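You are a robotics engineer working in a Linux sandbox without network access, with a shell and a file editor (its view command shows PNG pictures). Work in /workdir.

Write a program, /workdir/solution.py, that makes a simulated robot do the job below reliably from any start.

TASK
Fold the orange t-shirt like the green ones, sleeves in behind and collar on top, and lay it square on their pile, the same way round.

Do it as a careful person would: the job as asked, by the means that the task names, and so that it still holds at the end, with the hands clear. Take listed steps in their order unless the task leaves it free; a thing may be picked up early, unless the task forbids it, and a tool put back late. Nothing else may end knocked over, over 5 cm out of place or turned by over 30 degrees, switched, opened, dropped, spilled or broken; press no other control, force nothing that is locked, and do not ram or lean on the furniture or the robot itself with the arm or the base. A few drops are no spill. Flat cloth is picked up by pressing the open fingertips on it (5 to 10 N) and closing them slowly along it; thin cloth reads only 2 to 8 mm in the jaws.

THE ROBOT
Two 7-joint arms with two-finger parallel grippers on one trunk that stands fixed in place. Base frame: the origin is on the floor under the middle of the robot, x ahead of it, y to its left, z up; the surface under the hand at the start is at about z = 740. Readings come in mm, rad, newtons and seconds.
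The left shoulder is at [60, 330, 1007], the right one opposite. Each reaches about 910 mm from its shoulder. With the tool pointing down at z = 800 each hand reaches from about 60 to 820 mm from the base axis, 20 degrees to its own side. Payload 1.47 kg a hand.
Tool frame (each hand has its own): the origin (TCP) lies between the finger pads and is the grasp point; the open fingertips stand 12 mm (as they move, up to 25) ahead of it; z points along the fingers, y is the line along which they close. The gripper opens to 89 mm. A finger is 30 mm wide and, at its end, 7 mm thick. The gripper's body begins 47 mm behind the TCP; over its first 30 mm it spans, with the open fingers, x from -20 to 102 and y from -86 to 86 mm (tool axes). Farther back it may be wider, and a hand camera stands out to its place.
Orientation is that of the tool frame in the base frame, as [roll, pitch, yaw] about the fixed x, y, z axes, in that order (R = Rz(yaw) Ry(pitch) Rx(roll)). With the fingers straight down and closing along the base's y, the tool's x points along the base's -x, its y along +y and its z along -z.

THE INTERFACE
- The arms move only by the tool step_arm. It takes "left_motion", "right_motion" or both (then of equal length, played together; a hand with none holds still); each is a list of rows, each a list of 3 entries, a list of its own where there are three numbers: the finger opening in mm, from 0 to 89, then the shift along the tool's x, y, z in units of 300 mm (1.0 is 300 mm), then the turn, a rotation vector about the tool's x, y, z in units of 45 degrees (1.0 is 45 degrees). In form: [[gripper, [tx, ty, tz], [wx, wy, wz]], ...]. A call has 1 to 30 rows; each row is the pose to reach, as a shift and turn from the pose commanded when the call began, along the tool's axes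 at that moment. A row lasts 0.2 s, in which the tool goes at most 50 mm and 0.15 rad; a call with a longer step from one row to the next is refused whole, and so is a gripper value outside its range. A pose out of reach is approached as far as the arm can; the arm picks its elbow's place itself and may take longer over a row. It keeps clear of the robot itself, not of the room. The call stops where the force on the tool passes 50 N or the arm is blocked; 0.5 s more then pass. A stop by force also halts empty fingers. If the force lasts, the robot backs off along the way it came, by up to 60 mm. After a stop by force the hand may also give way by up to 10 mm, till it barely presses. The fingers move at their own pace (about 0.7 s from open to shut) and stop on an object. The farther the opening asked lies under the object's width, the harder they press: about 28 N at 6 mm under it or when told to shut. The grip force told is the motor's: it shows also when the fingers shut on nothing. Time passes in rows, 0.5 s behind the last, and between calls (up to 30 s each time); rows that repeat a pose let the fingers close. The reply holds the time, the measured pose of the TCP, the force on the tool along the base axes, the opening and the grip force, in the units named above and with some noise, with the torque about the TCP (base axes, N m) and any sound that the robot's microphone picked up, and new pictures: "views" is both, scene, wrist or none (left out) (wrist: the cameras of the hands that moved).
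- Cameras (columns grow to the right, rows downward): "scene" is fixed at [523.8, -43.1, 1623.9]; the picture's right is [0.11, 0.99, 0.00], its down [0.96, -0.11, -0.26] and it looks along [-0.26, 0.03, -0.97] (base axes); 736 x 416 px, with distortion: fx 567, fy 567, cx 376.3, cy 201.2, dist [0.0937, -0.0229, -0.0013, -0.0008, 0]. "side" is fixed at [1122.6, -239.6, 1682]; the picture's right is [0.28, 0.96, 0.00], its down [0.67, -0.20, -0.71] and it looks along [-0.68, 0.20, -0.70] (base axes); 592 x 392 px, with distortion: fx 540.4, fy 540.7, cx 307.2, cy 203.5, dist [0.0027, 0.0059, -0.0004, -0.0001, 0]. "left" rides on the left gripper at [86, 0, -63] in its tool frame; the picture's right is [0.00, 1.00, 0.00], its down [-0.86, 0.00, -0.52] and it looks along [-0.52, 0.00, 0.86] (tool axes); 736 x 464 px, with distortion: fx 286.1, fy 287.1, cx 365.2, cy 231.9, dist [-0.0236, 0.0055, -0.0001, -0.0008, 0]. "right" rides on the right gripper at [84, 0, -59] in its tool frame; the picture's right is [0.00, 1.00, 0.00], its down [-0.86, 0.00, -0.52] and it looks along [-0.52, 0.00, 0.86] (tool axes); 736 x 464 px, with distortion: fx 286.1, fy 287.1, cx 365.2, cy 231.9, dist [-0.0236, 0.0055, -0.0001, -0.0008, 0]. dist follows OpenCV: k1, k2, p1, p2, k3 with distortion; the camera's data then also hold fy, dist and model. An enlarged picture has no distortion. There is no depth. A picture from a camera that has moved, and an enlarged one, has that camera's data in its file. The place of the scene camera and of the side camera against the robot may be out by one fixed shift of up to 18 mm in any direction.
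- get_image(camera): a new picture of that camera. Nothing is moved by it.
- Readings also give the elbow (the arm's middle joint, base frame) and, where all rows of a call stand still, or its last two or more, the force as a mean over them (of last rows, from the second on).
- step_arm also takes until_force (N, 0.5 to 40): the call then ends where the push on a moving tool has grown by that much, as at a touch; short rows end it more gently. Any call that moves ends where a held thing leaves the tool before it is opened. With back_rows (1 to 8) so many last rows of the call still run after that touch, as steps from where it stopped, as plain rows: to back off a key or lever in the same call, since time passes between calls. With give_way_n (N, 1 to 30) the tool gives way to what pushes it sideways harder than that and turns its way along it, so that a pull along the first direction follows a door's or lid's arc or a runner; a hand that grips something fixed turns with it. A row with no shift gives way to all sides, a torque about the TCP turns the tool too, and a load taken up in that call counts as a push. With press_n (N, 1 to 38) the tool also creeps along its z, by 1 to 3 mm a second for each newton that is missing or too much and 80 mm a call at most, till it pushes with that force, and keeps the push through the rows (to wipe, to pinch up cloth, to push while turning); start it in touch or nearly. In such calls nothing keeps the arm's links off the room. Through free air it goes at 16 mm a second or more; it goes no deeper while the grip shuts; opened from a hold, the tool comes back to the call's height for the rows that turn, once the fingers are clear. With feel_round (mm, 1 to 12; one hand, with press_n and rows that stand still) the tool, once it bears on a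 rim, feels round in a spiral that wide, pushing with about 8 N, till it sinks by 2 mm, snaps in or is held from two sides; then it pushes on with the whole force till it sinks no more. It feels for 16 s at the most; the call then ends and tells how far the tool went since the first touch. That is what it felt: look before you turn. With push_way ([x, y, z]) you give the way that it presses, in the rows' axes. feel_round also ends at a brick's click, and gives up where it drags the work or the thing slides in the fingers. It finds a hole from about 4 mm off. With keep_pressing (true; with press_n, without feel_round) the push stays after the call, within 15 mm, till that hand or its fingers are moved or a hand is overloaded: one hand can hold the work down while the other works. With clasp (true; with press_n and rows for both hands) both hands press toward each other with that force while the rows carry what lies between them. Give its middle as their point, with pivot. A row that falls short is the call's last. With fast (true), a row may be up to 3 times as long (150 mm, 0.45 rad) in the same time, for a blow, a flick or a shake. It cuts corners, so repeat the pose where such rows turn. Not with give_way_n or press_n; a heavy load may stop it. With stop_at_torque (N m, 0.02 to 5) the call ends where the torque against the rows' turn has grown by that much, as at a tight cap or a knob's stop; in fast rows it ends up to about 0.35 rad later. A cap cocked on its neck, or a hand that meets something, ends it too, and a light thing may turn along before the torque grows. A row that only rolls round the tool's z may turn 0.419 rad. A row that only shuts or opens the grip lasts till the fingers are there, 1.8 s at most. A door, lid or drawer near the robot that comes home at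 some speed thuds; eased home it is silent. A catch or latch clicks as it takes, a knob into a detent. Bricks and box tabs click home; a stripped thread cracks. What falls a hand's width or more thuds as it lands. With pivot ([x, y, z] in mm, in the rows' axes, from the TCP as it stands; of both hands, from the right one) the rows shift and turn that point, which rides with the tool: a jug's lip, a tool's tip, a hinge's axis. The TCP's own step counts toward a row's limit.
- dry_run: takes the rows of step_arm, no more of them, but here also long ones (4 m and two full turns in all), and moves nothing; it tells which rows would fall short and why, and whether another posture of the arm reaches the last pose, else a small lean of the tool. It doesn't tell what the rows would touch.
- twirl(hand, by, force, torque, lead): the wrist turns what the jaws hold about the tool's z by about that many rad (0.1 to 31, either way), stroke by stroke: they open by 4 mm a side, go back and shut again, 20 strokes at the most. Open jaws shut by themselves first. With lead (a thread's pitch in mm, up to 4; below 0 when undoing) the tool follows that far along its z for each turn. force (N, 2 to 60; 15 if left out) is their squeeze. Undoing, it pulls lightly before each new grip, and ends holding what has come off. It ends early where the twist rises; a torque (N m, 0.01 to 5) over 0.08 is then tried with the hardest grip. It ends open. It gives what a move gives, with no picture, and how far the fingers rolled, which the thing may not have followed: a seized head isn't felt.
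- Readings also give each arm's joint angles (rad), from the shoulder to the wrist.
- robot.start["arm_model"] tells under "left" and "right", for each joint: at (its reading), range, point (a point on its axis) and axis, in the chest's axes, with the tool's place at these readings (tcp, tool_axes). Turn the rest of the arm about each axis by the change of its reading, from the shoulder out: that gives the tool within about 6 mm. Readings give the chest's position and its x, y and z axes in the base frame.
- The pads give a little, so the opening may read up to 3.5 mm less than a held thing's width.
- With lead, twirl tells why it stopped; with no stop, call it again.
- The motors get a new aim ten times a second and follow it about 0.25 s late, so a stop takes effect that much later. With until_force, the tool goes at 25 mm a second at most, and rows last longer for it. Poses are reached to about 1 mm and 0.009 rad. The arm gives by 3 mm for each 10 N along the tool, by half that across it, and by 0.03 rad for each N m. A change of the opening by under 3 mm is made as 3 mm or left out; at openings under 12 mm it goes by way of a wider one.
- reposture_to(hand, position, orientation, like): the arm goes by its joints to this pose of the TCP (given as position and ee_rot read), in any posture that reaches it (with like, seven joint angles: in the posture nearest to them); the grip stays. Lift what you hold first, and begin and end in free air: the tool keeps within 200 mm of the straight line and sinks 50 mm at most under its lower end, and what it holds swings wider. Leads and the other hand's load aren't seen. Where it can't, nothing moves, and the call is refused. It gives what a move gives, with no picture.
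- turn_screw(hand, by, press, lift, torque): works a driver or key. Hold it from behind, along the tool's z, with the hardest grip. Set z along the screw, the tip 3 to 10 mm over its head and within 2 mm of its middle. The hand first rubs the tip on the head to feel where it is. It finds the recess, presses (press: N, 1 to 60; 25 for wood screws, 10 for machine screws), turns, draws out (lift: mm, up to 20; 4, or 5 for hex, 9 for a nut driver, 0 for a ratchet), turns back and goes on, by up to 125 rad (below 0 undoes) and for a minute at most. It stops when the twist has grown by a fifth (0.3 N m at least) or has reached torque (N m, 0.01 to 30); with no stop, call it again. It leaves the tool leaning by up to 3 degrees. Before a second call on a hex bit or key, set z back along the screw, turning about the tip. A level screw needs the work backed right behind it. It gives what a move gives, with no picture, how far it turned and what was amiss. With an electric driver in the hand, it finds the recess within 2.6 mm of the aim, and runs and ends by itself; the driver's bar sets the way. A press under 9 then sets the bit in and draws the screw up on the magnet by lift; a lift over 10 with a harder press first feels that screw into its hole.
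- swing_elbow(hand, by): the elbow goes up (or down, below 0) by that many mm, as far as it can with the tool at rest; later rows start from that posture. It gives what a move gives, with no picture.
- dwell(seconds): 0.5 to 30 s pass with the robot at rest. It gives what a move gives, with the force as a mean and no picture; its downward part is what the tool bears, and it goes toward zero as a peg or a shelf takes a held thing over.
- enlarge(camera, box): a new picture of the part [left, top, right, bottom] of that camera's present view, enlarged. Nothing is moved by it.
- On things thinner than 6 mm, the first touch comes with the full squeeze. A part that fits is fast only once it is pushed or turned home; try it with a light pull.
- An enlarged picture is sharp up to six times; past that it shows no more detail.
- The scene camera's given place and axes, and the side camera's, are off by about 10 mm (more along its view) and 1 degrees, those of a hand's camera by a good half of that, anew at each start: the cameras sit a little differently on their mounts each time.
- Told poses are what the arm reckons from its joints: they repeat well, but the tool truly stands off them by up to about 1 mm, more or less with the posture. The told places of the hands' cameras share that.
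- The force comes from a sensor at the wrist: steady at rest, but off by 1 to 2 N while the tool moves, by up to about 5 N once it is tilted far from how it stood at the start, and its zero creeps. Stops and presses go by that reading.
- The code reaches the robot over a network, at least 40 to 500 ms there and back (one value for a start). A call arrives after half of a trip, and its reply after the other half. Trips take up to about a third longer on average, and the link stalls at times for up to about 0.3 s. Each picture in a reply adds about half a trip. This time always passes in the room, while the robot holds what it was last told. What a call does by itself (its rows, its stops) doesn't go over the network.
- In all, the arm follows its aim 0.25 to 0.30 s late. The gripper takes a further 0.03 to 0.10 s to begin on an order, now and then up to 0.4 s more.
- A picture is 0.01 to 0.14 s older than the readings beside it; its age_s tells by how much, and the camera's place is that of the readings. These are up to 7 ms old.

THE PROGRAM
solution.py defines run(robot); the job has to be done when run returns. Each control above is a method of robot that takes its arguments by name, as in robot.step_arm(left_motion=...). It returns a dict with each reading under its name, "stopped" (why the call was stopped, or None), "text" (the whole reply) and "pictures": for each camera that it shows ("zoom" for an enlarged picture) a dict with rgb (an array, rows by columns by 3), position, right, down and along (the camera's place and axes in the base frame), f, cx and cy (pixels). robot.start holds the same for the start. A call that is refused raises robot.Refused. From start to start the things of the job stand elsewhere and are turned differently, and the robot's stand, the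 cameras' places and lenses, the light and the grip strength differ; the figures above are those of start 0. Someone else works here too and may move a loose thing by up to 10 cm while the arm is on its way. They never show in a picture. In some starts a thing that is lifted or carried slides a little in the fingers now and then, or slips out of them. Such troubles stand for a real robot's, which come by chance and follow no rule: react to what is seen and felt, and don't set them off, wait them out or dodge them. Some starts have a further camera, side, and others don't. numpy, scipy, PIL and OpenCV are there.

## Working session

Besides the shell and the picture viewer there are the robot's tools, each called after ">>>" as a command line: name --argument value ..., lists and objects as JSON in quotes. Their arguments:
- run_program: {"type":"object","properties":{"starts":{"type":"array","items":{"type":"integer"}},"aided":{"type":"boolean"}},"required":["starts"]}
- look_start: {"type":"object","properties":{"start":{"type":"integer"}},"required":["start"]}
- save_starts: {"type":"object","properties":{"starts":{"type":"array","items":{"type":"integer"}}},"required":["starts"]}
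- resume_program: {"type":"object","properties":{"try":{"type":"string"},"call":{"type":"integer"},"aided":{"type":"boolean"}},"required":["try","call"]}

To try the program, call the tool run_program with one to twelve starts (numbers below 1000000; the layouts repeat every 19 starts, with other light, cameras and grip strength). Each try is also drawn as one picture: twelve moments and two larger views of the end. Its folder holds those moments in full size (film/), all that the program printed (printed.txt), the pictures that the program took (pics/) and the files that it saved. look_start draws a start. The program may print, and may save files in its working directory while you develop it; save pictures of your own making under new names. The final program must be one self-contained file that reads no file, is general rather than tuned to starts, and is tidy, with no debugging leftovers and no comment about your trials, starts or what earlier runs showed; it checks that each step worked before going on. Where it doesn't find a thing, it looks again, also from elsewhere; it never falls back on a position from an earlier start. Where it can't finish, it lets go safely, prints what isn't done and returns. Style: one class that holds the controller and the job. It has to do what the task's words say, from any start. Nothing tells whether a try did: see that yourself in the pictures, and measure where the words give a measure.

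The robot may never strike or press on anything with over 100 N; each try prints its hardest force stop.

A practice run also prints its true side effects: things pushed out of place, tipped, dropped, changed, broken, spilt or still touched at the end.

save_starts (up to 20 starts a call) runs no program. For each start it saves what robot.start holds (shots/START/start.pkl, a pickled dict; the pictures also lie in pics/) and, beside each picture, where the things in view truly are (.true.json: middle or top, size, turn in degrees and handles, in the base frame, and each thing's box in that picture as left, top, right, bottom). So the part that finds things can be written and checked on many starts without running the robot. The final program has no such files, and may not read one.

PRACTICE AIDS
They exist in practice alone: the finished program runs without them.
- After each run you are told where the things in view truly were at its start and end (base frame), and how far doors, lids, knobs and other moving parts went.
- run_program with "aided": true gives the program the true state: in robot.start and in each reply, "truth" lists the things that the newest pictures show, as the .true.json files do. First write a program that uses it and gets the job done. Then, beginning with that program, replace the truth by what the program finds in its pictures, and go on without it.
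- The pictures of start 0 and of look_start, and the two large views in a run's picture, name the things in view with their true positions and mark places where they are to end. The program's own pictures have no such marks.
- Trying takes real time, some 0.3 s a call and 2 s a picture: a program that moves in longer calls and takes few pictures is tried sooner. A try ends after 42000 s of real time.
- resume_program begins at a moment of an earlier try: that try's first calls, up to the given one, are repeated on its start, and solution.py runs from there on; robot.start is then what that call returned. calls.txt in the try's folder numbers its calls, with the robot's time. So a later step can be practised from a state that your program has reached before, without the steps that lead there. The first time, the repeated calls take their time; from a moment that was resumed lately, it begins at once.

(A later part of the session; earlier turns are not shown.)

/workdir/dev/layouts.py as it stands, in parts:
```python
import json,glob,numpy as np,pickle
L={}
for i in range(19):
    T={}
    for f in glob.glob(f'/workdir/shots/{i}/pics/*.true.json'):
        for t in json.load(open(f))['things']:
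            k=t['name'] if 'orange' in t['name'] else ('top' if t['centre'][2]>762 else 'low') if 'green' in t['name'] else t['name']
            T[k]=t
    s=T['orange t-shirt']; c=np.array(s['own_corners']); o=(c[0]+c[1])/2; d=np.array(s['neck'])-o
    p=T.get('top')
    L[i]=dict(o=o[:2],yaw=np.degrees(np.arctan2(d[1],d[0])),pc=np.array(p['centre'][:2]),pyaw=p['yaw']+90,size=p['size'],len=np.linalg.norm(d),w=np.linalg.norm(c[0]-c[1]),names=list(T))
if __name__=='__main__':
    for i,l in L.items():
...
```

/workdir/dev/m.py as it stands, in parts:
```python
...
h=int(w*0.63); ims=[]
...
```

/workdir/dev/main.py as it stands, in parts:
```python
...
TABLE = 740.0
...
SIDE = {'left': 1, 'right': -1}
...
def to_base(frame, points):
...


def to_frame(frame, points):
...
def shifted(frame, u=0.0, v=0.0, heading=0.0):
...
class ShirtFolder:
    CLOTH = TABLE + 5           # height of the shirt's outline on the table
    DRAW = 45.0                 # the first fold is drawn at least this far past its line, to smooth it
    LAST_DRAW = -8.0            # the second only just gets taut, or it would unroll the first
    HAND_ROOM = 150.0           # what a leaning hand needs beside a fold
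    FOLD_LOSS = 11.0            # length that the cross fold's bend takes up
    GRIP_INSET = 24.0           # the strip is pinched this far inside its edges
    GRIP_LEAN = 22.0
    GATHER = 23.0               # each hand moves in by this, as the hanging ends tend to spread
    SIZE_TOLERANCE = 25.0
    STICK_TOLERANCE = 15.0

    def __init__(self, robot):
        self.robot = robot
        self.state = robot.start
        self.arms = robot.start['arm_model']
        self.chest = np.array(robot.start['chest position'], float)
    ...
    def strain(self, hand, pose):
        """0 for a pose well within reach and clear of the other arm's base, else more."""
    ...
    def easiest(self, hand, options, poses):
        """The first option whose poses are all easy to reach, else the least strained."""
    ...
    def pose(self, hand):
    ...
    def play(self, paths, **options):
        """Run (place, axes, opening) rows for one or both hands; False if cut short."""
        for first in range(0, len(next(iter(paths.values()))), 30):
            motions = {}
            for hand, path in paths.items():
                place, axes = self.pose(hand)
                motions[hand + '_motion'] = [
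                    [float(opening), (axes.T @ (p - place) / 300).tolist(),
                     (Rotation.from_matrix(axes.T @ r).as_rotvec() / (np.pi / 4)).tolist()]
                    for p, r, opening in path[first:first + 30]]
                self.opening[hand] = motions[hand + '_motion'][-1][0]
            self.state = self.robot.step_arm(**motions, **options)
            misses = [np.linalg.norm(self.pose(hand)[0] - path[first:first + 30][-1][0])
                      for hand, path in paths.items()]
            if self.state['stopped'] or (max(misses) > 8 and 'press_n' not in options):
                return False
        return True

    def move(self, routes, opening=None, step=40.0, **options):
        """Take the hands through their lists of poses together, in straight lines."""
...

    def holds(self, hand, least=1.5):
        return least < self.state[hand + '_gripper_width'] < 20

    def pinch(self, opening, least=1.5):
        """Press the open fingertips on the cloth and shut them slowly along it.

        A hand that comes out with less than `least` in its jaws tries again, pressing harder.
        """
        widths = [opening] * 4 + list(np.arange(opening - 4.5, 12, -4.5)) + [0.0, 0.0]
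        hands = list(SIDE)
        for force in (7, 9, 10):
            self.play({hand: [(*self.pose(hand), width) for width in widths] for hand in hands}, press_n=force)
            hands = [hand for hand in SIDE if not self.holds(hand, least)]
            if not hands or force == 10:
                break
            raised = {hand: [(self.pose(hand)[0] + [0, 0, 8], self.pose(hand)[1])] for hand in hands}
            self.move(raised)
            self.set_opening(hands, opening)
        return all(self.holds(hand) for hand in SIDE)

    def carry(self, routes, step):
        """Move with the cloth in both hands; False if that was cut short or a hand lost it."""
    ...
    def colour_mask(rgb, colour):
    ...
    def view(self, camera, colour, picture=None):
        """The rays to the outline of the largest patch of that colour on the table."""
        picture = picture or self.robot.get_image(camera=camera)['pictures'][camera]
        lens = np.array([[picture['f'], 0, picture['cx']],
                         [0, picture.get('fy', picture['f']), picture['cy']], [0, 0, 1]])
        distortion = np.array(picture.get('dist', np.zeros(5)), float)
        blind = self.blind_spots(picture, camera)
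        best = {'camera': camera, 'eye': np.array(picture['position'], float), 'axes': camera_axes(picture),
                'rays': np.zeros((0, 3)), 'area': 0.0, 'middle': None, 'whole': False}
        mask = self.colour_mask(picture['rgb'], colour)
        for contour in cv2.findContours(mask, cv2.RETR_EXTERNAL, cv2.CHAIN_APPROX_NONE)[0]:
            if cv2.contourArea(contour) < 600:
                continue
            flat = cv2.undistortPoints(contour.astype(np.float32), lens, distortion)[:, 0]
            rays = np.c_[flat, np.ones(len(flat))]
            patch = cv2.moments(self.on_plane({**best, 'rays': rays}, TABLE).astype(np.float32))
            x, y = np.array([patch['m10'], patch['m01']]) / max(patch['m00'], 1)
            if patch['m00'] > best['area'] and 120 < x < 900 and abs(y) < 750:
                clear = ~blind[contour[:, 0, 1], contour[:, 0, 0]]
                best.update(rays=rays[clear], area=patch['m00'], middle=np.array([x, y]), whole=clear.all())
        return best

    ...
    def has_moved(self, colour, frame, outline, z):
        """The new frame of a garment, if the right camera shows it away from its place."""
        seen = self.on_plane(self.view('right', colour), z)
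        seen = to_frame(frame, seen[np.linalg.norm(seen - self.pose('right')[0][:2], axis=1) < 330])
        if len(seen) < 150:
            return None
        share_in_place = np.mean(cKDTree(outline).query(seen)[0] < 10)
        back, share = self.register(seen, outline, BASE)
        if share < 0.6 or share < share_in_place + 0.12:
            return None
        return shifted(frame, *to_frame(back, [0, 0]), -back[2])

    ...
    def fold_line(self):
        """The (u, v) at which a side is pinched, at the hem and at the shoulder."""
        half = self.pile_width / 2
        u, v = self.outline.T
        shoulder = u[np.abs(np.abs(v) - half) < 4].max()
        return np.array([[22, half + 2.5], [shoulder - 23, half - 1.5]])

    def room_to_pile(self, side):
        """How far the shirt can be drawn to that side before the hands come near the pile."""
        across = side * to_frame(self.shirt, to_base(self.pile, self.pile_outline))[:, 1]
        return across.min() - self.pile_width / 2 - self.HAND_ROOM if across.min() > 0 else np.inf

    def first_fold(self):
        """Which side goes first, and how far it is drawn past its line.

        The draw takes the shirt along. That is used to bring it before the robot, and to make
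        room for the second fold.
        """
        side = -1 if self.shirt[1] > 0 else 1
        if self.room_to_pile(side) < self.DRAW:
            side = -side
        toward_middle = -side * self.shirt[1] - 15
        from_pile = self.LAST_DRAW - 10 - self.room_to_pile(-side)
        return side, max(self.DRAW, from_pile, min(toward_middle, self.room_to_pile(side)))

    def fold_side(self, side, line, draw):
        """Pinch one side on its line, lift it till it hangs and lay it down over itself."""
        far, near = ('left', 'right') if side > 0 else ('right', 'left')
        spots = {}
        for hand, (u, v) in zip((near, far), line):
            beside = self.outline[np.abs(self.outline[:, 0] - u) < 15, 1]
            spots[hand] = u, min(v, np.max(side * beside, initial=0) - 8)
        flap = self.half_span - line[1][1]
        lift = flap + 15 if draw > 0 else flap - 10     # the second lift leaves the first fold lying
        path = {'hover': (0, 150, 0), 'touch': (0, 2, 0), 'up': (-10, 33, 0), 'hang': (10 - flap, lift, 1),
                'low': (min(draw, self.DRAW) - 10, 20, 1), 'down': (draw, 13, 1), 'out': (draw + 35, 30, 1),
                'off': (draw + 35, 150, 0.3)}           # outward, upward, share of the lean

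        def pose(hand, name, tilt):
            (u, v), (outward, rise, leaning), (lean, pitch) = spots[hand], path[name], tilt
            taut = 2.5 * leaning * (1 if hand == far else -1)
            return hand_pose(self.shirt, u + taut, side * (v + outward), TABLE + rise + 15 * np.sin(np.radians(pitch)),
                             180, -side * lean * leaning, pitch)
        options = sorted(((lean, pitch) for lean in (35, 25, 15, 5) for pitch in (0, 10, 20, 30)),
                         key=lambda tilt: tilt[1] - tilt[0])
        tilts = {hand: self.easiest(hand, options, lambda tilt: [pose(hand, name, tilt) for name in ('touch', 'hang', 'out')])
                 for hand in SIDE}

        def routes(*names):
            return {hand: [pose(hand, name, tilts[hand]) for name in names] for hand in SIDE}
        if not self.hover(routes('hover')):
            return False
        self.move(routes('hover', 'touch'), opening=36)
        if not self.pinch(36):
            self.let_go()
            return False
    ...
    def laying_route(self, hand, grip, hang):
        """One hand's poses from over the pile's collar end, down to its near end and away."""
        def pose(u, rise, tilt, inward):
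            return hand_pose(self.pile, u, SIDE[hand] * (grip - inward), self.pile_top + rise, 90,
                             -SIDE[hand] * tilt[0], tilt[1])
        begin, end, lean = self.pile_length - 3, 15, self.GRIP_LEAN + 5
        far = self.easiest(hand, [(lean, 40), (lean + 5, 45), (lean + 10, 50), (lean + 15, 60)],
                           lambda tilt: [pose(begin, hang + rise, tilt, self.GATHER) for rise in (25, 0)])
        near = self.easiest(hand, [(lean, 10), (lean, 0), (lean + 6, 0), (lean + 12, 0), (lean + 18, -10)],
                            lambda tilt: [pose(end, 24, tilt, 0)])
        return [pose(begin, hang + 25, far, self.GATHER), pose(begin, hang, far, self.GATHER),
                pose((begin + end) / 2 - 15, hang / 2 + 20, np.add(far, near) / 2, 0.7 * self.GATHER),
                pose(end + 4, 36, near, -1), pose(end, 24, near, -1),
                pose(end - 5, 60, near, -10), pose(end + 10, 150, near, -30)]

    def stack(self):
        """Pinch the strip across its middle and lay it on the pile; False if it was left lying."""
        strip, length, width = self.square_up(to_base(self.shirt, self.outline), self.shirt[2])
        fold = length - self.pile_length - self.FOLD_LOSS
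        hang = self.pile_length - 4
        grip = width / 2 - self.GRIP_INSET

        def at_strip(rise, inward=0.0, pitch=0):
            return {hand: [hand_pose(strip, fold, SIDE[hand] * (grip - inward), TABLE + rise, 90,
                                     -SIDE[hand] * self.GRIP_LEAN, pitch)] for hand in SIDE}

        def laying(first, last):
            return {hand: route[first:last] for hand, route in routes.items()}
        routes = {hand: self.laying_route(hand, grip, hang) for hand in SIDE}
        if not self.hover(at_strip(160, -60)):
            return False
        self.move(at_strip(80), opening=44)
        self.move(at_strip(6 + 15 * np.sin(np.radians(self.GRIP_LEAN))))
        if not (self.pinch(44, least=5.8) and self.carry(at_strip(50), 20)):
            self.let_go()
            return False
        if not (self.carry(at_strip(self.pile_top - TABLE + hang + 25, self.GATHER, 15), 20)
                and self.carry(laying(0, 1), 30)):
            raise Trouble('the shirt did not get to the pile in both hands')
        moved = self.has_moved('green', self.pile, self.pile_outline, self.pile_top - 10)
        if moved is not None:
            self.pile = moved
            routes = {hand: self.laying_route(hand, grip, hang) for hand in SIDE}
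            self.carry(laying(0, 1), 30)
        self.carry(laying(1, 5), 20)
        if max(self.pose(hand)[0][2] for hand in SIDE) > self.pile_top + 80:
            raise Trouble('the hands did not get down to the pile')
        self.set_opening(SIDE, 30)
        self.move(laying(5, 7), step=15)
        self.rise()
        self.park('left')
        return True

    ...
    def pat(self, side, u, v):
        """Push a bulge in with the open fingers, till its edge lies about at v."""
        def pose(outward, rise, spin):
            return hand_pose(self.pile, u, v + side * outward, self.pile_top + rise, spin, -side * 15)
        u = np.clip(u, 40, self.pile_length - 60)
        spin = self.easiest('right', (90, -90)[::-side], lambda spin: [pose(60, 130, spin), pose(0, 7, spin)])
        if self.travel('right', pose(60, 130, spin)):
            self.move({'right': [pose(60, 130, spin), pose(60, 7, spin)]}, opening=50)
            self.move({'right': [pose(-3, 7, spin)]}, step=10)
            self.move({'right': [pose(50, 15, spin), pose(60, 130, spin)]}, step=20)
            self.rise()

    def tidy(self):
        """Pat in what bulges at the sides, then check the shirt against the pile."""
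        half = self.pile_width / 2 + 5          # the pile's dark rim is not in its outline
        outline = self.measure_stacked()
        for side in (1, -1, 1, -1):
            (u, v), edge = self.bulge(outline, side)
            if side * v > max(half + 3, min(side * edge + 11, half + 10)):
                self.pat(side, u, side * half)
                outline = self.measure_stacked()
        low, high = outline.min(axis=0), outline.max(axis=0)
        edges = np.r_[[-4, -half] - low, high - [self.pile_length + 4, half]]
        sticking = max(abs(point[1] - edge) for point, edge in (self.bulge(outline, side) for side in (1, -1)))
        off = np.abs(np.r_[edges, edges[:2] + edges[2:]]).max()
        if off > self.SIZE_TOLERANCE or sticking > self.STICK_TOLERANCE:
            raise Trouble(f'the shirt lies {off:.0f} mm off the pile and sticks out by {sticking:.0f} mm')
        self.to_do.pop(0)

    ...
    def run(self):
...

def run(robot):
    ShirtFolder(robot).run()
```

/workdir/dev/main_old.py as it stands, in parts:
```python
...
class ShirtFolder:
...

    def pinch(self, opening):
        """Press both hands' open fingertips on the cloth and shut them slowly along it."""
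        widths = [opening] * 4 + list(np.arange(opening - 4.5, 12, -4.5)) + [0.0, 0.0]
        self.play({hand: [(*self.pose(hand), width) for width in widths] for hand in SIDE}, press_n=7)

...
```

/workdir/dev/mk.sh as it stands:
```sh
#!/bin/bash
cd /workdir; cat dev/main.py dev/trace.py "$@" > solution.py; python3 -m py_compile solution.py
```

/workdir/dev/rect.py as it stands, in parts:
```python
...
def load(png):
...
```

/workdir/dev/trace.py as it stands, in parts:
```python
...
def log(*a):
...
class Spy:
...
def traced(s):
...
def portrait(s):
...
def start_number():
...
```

```bash
cd /workdir && ls runs/016_start1006/pics/*right.png | xargs -n1 basename | tr '\n' ' '; grep -n "has_moved" -B1 runs/016_start1006/trace.txt | cut -c1-60; python3 - <<'E'
import glob,subprocess
F=[]
for s,ks in ((1006,(-5,-6)),(1010,(-7,)),(1001,(-4,-5)),(1007,(-7,))):
    fs=sorted(glob.glob(f'runs/016_start{s}/pics/*_right.png')); F+=[fs[k] for k in ks]
subprocess.run(['python3','dev/m.py','viz/a.png','3','460']+F)
E
```

```text
000_right.png 003_right.png 005_right.png 008_right.png 010_right.png 012_right.png 015_right.png 017_right.png 026_right.png 030_right.png 046_right.png 048_right.png 052_right.png 067_right.png 069_right.png 072_right.png 076_right.png 085_right.png 095_right.png 103_right.png 108_right.png 110_right.png 26-== register (array([-1.7, -0.3,  0. ]), np.float64(1.0))
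27:== has_moved orange None 631 1.0
--
46-== register (array([ 0.5, -0.8,  0.2]), np.float64(1.0))
47:== has_moved orange None 688 1.0
--
70-== register (array([ 1.3,  2.6, -0.8]), np.float64(0.8701
71:== has_moved orange None 924 0.9
--
79-== register (array([33.9,  3.6, -4.7]), np.float64(0.8472
80:== has_moved green [ 256.5 -360.    -3.4] 432 0.51
```

View /workdir/viz/a.png

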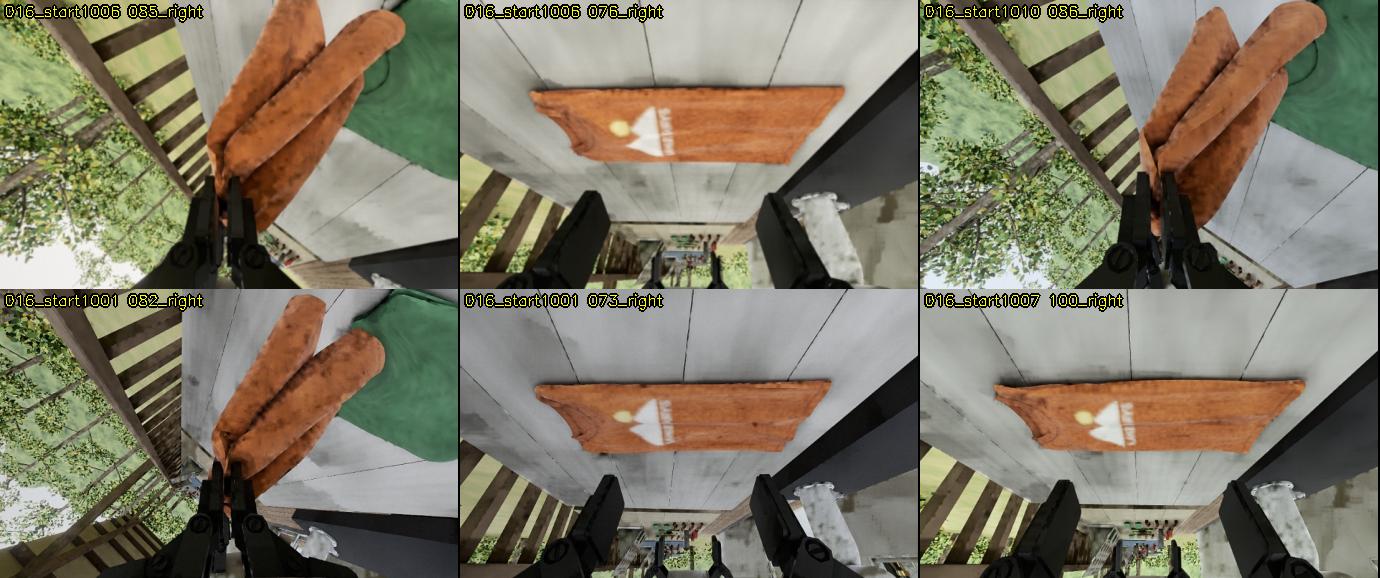

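```bash
cd /workdir && grep -E '^ +(41|42|43|6[0-9]|8[5-9]|9[0-6]) ' runs/016_start1000/trace.txt | sed 's/real=[0-9]* //; s/F\[[^]]*\] //g' | cut -c1-190; echo; grep -E '^ +(41|42|43) ' runs/016_start1018/trace.txt | sed 's/real=[0-9]* //; s/F\[[^]]*\] //g'| cut -c1-190; echo;  grep -E 'w[4-9]\.[0-9] ' runs/016_start1002/trace.txt | tail -14 | head -9 | sed 's/real=[0-9]* //; s/q\[[^]]*\]//g'; python3 dev/tops.py 016 -3
```

```text
   41 step_a t=94.7 | l [326  51 767] w5.2 g7 q[ 0.5  0.1  0.3  2.6 -0.1  0.4  1.2] | r [686 163 771] w4.8 g6 q[ 0.6  1.2  0.1  1.  -0.6  0.6  0.8]
   42 step_a t=97.9 | l [280 192 919] w4.8 g7 q[ 0.4 -0.2  0.4  2.4 -0.2  1.5  1.1] | r [643 301 917] w4.3 g5 q[ 0.6  1.3  0.7  0.6 -0.3  0.6  0.3]
   43 step_a t=101.3 | l [323  45 773] w4.8 g7 q[ 0.6  0.5  0.4  2.  -0.4  1.3  1.5] | r [687 154 778] w4.3 g4 q[ 0.1  1.3  0.8  1.2 -0.3  0.3  0. ]
   60 step_a t=135.7 | l [468 252 773] w4.8 g28 q[-0.2  0.2  0.3  2.5  0.8  0.4 -1.9] | r [506 120 772] w4.8 g28 q[0.5 0.7 0.3 1.7 0.3 0.6 1.7]
   61 step_a t=136.6 | l [466 252 776] w4.8 g28 q[-0.2  0.2  0.3  2.5  0.8  0.4 -1.9] | r [504 119 774] w4.8 g28 q[0.5 0.7 0.3 1.7 0.3 0.6 1.7]
   62 step_a t=137.8 | l [466 252 776] w43.5 g0 q[-0.2  0.2  0.3  2.5  0.8  0.4 -1.9] | r [504 119 774] w43.5 g0 q[0.5 0.7 0.3 1.7 0.3 0.6 1.7]
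   63 step_a t=146.9 | l [468 249 772] w6.9 g9 q[-0.2  0.2  0.3  2.5  0.8  0.4 -1.9] | r [506 125 772] w8.4 g13 q[0.5 0.7 0.3 1.7 0.3 0.6 1.7]
   64 step_a t=148.2 | l [464 253 808] w6.9 g8 q[-0.2  0.1  0.3  2.5  0.7  0.5 -1.8] | r [502 114 805] w6.9 g8 q[0.5 0.7 0.3 1.7 0.3 0.7 1.7]
   65 step_a t=149.2 | l [464 253 800] w6.9 g7 q[-0.2  0.1  0.3  2.5  0.7  0.5 -1.9] | r [502 114 804] w6.9 g9 q[0.5 0.7 0.3 1.7 0.3 0.7 1.7]
   66 step_a t=150.2 | l [464 253 800] w6.9 g8 q[-0.2  0.1  0.3  2.5  0.7  0.5 -1.8] | r [502 114 801] w6.9 g8 q[0.5 0.7 0.3 1.7 0.3 0.7 1.7]
   67 step_a t=151.6 | l [464 253 800] w39.6 g0 q[-0.2  0.1  0.3  2.5  0.7  0.5 -1.8] | r [502 114 800] w40.0 g0 q[0.5 0.7 0.3 1.7 0.3 0.7 1.7]
   68 step_a t=153.1 | l [463 253 930] w39.6 g0 q[-0.2 -0.2  0.2  2.4  0.5  0.9 -1.6] | r [502 114 800] w40.0 g0 q[0.5 0.7 0.3 1.7 0.3 0.7 1.7]
   69 step_a t=154.7 | l [464 253 930] w39.6 g0 q[-0.2 -0.2  0.2  2.4  0.5  0.9 -1.6] | r [502 114 930] w40.0 g0 q[0.5 0.5 0.3 1.6 0.3 1.  1.8]
   85 step_a t=193.5 | l [ 431  218 1048] w6.0 g9 q[-0.1 -0.6  0.3  2.5  0.5  1.  -1.5] | r [ 456  125 1048] w4.8 g28 q[0.5 0.1 0.3 1.8 0.2 0.8 1.9]
   86 step_a t=197.5 | l [ 482 -227 1041] w4.8 g28 q[ 0.2  0.4  0.8  1.8 -0.9  0.4 -0.3] | r [ 467 -329 1042] w4.3 g28 q[ 0.2 -0.7 -0.3  2.7  0.5  0.5  1.1]
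   88 step_a t=202.1 | l [ 296 -169  827] w4.8 g28 q[ 0.2  0.5  0.8  2.3 -0.8  0.1 -0.1] | r [ 276 -325  823] w4.3 g27 q[ 0.2 -0.3 -0.8  2.9  0.5  1.   0.9]
   89 step_a t=203.2 | l [ 296 -169  827] w29.5 g0 q[ 0.2  0.5  0.8  2.3 -0.8  0.1 -0.1] | r [ 275 -325  822] w30.4 g0 q[ 0.2 -0.3 -0.8  2.9  0.5  1.   0.9]
   90 step_a t=205.9 | l [ 310 -144  953] w29.5 g0 q[-0.5  0.4  1.6  2.3 -0.5  0.5 -0.4] | r [ 280 -356  948] w30.4 g0 q[-0.  -0.6 -0.7  2.7  0.3  1.4  1.2]
   91 step_a t=207.1 | l [ 310 -144  953] w88.8 g0 q[-0.5  0.4  1.6  2.3 -0.5  0.5 -0.4] | r [ 280 -356  948] w88.8 g0 q[-0.  -0.6 -0.7  2.7  0.3  1.4  1.2]
   92 repost t=209.7 | l [ 400  431 1045] w88.8 g0 q[-0.6 -0.4  0.2  2.2  0.1  1.3 -1.2] | r [ 280 -356  948] w88.8 g0 q[-0.  -0.6 -0.7  2.7  0.3  1.4  1.2]
   93 repost t=214.0 | l [ 401  430 1044] w88.8 g0 q[-0.6 -0.4  0.2  2.2  0.1  1.3 -1.2] | r [ 382 -324 1063] w88.8 g0 q[-0.4 -0.5  0.1  2.3  0.4  1.5 -1.9]
   95 step_a t=215.5 | l [ 401  430 1045] w39.6 g0 q[-0.6 -0.4  0.2  2.2  0.1  1.3 -1.2] | r [ 382 -324 1063] w39.6 g0 q[-0.4 -0.5  0.1  2.3  0.4  1.5 -1.9]
   96 step_a t=216.8 | l [ 401  430 1045] w88.8 g0 q[-0.6 -0.4  0.2  2.2  0.1  1.3 -1.2] | r [ 382 -324 1063] w88.8 g0 q[-0.4 -0.5  0.1  2.3  0.4  1.5 -1.9]

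   41 step_a t=86.7 | l [658  52 766] w4.5 g5 q[ 0.3  0.9  0.3  1.3 -0.3  1.   0.5] | r [274  92 767] w4.5 g4 q[ 0.8  0.4  0.3  2.2 -0.2  0.6  1.3]
   42 step_a t=91.1 | l [644 -91 912] w3.8 g4 q[0.1 0.9 0.6 1.2 0.1 0.9 0.3] | r [257 -51 918] w2.9 g28 q[ 0.8  0.1  0.3  2.1 -0.2  1.6  1.3]
   43 step_a t=94.3 | l [659  58 774] w3.8 g5 q[-0.2  0.9  0.6  1.5  0.2  0.7 -0.1] | r [272  98 773] w2.9 g27 q[ 1.   0.8  0.3  1.5 -0.3  1.5  1.5]

   41 step_a t=86.7 | l [656 126 767] F[0 0 7] w4.3 g7  | r [277  58 767] F[1 0 6] w4.3 g5 
   42 step_a t=89.8 | l [686 -16 915] F[0 0 0] w4.3 g6  | r [302 -88 919] F[0 0 1] w4.1 g3 
   43 step_a t=93.0 | l [656 132 773] F[0 0 0] w4.3 g6  | r [273  63 772] F[0 0 1] w4.1 g3 
   60 step_a t=130.4 | l [469  76 771] F[0 1 8] w6.5 g15  | r [497 -61 772] F[0 0 7] w4.9 g28 
   61 step_a t=131.2 | l [469  76 771] F[0 0 8] w6.5 g15  | r [496 -62 776] F[0 0 0] w4.9 g28 
   62 step_a t=132.5 | l [469  76 771] F[0 1 9] w6.5 g15  | r [496 -62 775] F[0 0 0] w44.0 g0 
   63 step_a t=137.5 | l [469  76 771] F[0 1 8] w6.5 g15  | r [497 -57 772] F[ 0 -1  8] w4.9 g28 
   64 step_a t=138.3 | l [469  76 771] F[0 1 9] w6.5 g15  | r [494 -57 774] F[0 0 0] w4.9 g28 
   65 step_a t=139.8 | l [469  76 771] F[0 1 8] w6.5 g15  | r [494 -58 775] F[0 0 0] w43.5 g0 
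```

View /workdir/viz/a.png

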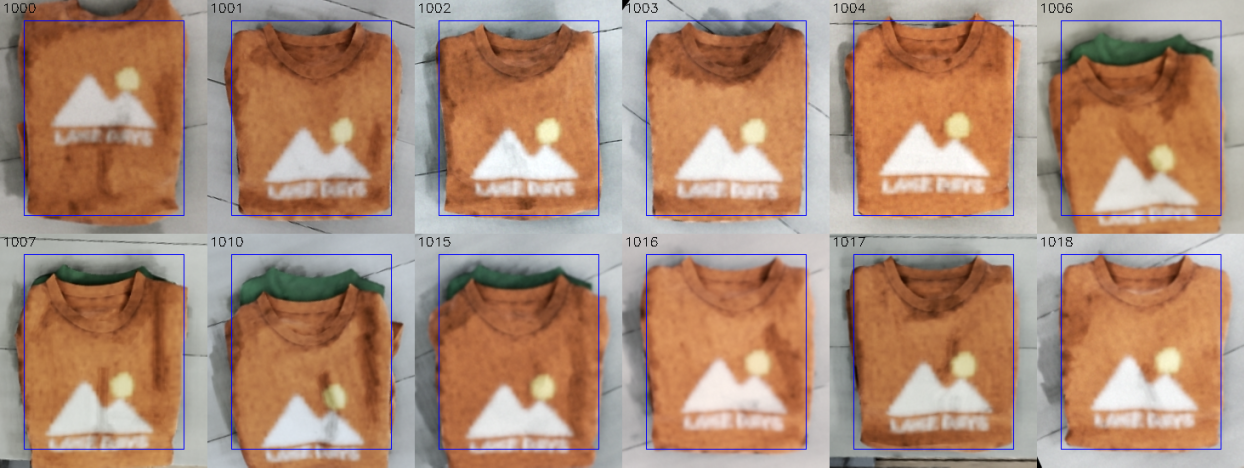

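```bash
cd /workdir && python3 - <<'E'
s=open('dev/main.py').read()
def rep(a,b,n=1):
    global s
    assert s.count(a)>=1,a
    s=s.replace(a,b)
rep("max(misses) > 8 and","max(misses) > 20 and")
rep('''    def holds(self, hand, least=1.5):
        return least < self''','''    def holds(self, hand):
        return 1.5 < self''')
rep('''    def pinch(self, opening, least=1.5):''','''    def pinch(self, opening):''')
rep("A hand that comes out with less than `least` in its jaws tries again","A hand that comes out empty tries again")
rep("if not self.holds(hand, least)]","if not self.holds(hand)]")
rep("self.pinch(44, least=5.8)","self.pinch(44)")
rep('''        mask = self.colour_mask(picture['rgb'], colour)
''','''        if colour == 'green':
            blind |= cv2.dilate(self.colour_mask(picture['rgb'], 'orange'), np.ones((15, 15), np.uint8)) > 0
        mask = self.colour_mask(picture['rgb'], colour)
''')
rep('''        if share < 0.6 or share < share_in_place + 0.12:
            return None
''','''        distance = np.linalg.norm(to_base(back, seen) - seen, axis=1).mean()
        if share < 0.7 or share < share_in_place + 0.15 or distance < 15:
            return None
''')
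rep('''    HAND_ROOM = 150.0           # what a leaning hand needs beside a fold
''','''    HAND_ROOM = 130.0           # what a leaning hand needs beside a fold
''')
a=s.index("    def room_to_pile"); b=s.index("    def fold_side")
s=s[:a]+'''    def room_to_pile(self, side):
        """How far the shirt can be drawn to that side before the hands come near the pile."""
        u, v = to_frame(self.shirt, to_base(self.pile, self.pile_outline)).T
        beside = (u > -30) & (side * v > 0)
        return np.min(side * v[beside], initial=np.inf) - self.pile_width / 2 - self.HAND_ROOM

    def first_fold(self):
        """Which side goes first, and how far it is drawn past its line.

        The draw smooths the fold and takes the shirt along. That is used to bring the shirt
        before the robot, and to make room for the second fold.
        """
        side = -1 if self.shirt[1] > 0 else 1
        if self.room_to_pile(side) < 0:
            side = -side
        wanted = max(self.DRAW, -side * self.shirt[1] - 15, self.LAST_DRAW - self.room_to_pile(-side))
        return side, max(0.0, min(wanted, self.room_to_pile(side)))

'''+s[b:]
rep("lift = flap + 15 if draw > 0 else flap - 10 ","lift = flap - 10 if draw < 0 else flap + 15 ")
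rep('''        options = sorted(((lean, pitch) for lean in (35, 25, 15, 5) for pitch in (0, 10, 20, 30)),
                         key=lambda tilt: tilt[1] - tilt[0])
        tilts = {hand: self.easiest(hand, options, lambda tilt: [pose(hand, name, tilt) for name in ('touch', 'hang', 'out')])
                 for hand in SIDE}
''','''
        def best_tilt(hand):
            room = cKDTree(self.pile_outline).query(to_frame(self.pile, pose(hand, 'down', (0, 0))[0][:2]))[0]
            leans = (35, 25, 15, 5) if room > self.HAND_ROOM + 10 else (15, 5)
            options = sorted(((lean, pitch) for lean in leans for pitch in (0, 10, 20, 30)),
                             key=lambda tilt: tilt[1] - tilt[0])
            return self.easiest(hand, options, lambda tilt: [pose(hand, name, tilt) for name in ('touch', 'hang', 'out')])
        tilts = {hand: best_tilt(hand) for hand in SIDE}
''')
rep("    DRAW = 45.0                 # the first fold is drawn at least this far past its line, to smooth it","    DRAW = 45.0                 # the first fold is drawn this far past its line")
rep("return np.array([[22, half + 2.5], [shoulder - 23, half - 1.5]])","return np.array([[22, half - 1], [shoulder - 23, half - 3]])")
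rep("fold = length - self.pile_length - self.FOLD_LOSS","fold = (length + self.length) / 2 - self.pile_length - self.FOLD_LOSS")
rep("self.GRIP_LEAN + 5\n","self.GRIP_LEAN + self.TWIST\n")
rep("0.7 * self.GATHER","self.MID * self.GATHER")
rep("    GRIP_LEAN = 22.0\n","    GRIP_LEAN = 20.0\n    TWIST = 8.0\n    MID = 0.7\n")
rep("FOLD_LOSS = 11.0","FOLD_LOSS = 14.0")
rep('''        return [pose(begin, hang + 25, far, self.GATHER), pose(begin, hang, far, self.GATHER),
                pose((begin + end) / 2 - 15, hang / 2 + 20, np.add(far, near) / 2, self.MID''','''        middle, halfway = (begin + end) / 2, np.add(far, near) / 2
        return [pose(middle, hang + 35, halfway, self.GATHER),
                pose(begin, hang + 25, far, self.GATHER), pose(begin, hang, far, self.GATHER),
                pose(middle - 15, hang / 2 + 20, halfway, self.MID''')
rep('''            self.carry(laying(0, 1), 30)
        self.carry(laying(1, 5), 20)
''','''        self.carry(laying(1, 2), 20)
        self.carry(laying(2, 6), 20)
''')
rep("laying(5, 7)","laying(6, 8)")
rep("at_strip(self.pile_top - TABLE + hang + 25, self.GATHER, 15)","at_strip(self.pile_top - TABLE + hang + 35, self.GATHER, 15)")
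rep("if side * v > max(half + 3, min(side * edge + 11, half + 10)):","if side * v > np.clip(side * edge + 11, half + 3, half + 9):")
rep("self.move({'right': [pose(-3, 7, spin)]}, step=10)","self.move({'right': [pose(-7, 7, spin)]}, step=10)")
open('dev/main.py','w').write(s)
open('dev/t4.py','w').write('''
def run(robot):
    s = traced(ShirtFolder(Spy(robot)))
    s.GATHER, s.TWIST, s.MID = [(23, 8, 1.0), (32, 8, 0.7), (32, 14, 0.7), (23, 14, 0.7)][start_number() // 1900 % 4]
    log('== variant', s.GATHER, s.TWIST, s.MID)
    s.run()
    portrait(s)
''')
open('dev/plan.py','w').write('''
import sys,pickle; sys.path.insert(0,'/workdir/dev')
from main import *
from layouts import L
class R: pass
for i,l in L.items():
    r=R(); r.start=pickle.load(open(f'/workdir/shots/{i}/start.pkl','rb')); s=ShirtFolder(r)
    s.shirt=np.r_[l['o'],l['yaw']]; s.pile=shifted(np.r_[l['pc'],l['pyaw']],-111); s.pile_length,s.pile_width,s.pile_top=222,179,780
    t=np.linspace(0,1,60)[:,None]; C=np.array([[0,-90],[222,-90],[222,90],[0,90],[0,-90]]); s.pile_outline=np.vstack([a+(b-a)*t for a,b in zip(C,C[1:])])
    C=np.array([[0,166],[305,166],[275,205],[345,253],[410,166],[448,57],[435,0]]); C=np.vstack([C,C[::-1]*[1,-1],C[:1]]); s.outline=np.vstack([a+(b-a)*t for a,b in zip(C,C[1:])]); s.length,s.half_span=448,253
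    side,draw=s.first_fold(); line=s.fold_line(); out=[]
    e=s.easiest
    def easy(h,o,p):
        r=e(h,o,p); out.append(f"{h[0]}{tuple(int(x) for x in r)}:{sum(s.strain(h,q) for q in p(r)):.0f}".replace(' ','')); return r
    s.easiest=easy; s.hover=lambda r:False
    rooms=round(s.room_to_pile(-1))
    s.fold_side(side,line,draw); s.shirt=shifted(s.shirt,v=side*(draw+13)); s.fold_side(-side,line,-8)
    gap=cKDTree(to_base(s.pile,s.pile_outline)).query(to_base(s.shirt,[205,-184]))[0]
    out.append('|'); mid=[round(s.strain(h,s.laying_route(h,62,218)[0])) for h in SIDE]
    print(i,'y',round(l['o'][1]),'room',rooms,side,round(draw),'gap',round(gap),*out,mid)
''')
E
python3 dev/plan.py
```

```text
0 y -56 room 100 1 45 gap 199 l(35,0):0 r(35,0):0 l(35,0):0 r(35,0):0 | l(33,45):0 l(28,0):0 r(28,40):0 r(28,10):0 [0, 0]
1 y 96 room 136 -1 81 gap 145 l(35,0):0 r(35,30):0 l(35,0):0 r(35,0):0 | l(28,40):0 l(28,10):0 r(28,40):0 r(28,10):0 [0, 0]
2 y 54 room 139 -1 45 gap 125 l(35,0):0 r(35,0):0 l(35,0):0 r(35,0):0 | l(33,45):0 l(28,0):0 r(28,40):0 r(28,10):0 [0, 0]
3 y -72 room 24 1 58 gap 159 l(35,0):0 r(35,0):0 l(35,0):0 r(35,0):0 | l(43,60):0 l(28,10):0 r(28,40):0 r(28,10):0 [0, 0]
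4 y -2 room 93 1 45 gap 235 l(35,0):0 r(25,0):0 l(35,0):0 r(35,10):0 | l(33,45):0 l(28,10):0 r(28,40):0 r(28,10):0 [0, 0]
5 y -22 room 58 1 45 gap 182 l(35,0):0 r(35,0):0 l(35,0):0 r(35,0):0 | l(33,45):0 l(28,10):0 r(28,40):0 r(28,10):0 [0, 0]
6 y -35 room 128 1 45 gap 248 l(35,0):0 r(35,0):0 l(35,0):0 r(35,10):0 | l(38,50):0 l(28,10):0 r(28,40):0 r(28,10):0 [0, 0]
7 y 30 room 89 -1 45 gap 69 l(35,0):0 r(35,0):0 l(35,0):0 r(35,0):0 | l(28,40):0 l(28,10):0 r(28,40):0 r(28,10):0 [0, 0]
8 y 8 room 53 -1 45 gap 64 l(35,0):0 r(35,0):0 l(35,0):0 r(35,0):0 | l(38,50):0 l(28,10):0 r(28,40):0 r(28,0):0 [0, 0]
9 y 147 room 156 -1 132 gap 93 l(35,0):0 r(35,20):0 l(35,0):0 r(35,0):0 | l(28,40):0 l(28,10):0 r(28,40):0 r(28,0):0 [0, 0]
10 y 79 room 201 -1 64 gap 160 l(35,0):0 r(35,10):0 l(35,0):0 r(35,0):0 | l(28,40):0 l(28,0):0 r(28,40):0 r(28,10):0 [0, 0]
11 y 64 room 120 -1 50 gap 117 l(35,0):0 r(35,0):0 l(35,0):0 r(35,0):0 | l(38,50):0 l(28,10):0 r(28,40):0 r(28,0):0 [0, 0]
12 y 79 room 21 -1 21 gap 124 l(15,0):0 r(35,30):3 l(35,0):0 r(35,0):0 | l(28,40):0 l(28,10):0 r(28,40):0 r(46,-10):0 [0, 0]
13 y 52 room 105 -1 45 gap 92 l(35,0):0 r(35,30):0 l(35,10):0 r(35,0):0 | l(33,45):0 l(28,10):0 r(28,40):0 r(28,10):0 [0, 0]
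14 y 22 room 57 -1 45 gap 109 l(35,0):0 r(35,10):0 l(35,0):0 r(35,0):0 | l(28,40):0 l(28,10):0 r(28,40):0 r(28,10):0 [0, 0]
15 y -34 room 27 1 45 gap 122 l(35,0):0 r(35,0):0 l(35,0):0 r(35,0):0 | l(28,40):0 l(28,0):0 r(28,40):0 r(28,10):0 [12, 0]
16 y -82 room -26 1 66 gap 113 l(35,0):0 r(35,0):0 l(35,0):0 r(35,0):0 | l(28,40):0 l(28,10):0 r(28,40):0 r(28,10):0 [0, 0]
17 y 56 room 106 -1 45 gap 95 l(35,0):0 r(35,0):0 l(35,0):0 r(35,0):0 | l(28,40):0 l(28,10):0 r(28,40):0 r(28,10):0 [0, 0]
18 y 48 room 95 -1 45 gap 93 l(35,0):0 r(35,0):0 l(35,0):0 r(35,0):0 | l(28,40):0 l(28,10):0 r(28,40):0 r(28,10):0 [0, 0]
```

```bash
cd /workdir && dev/mk.sh dev/t4.py
```

```text
(no output)
```

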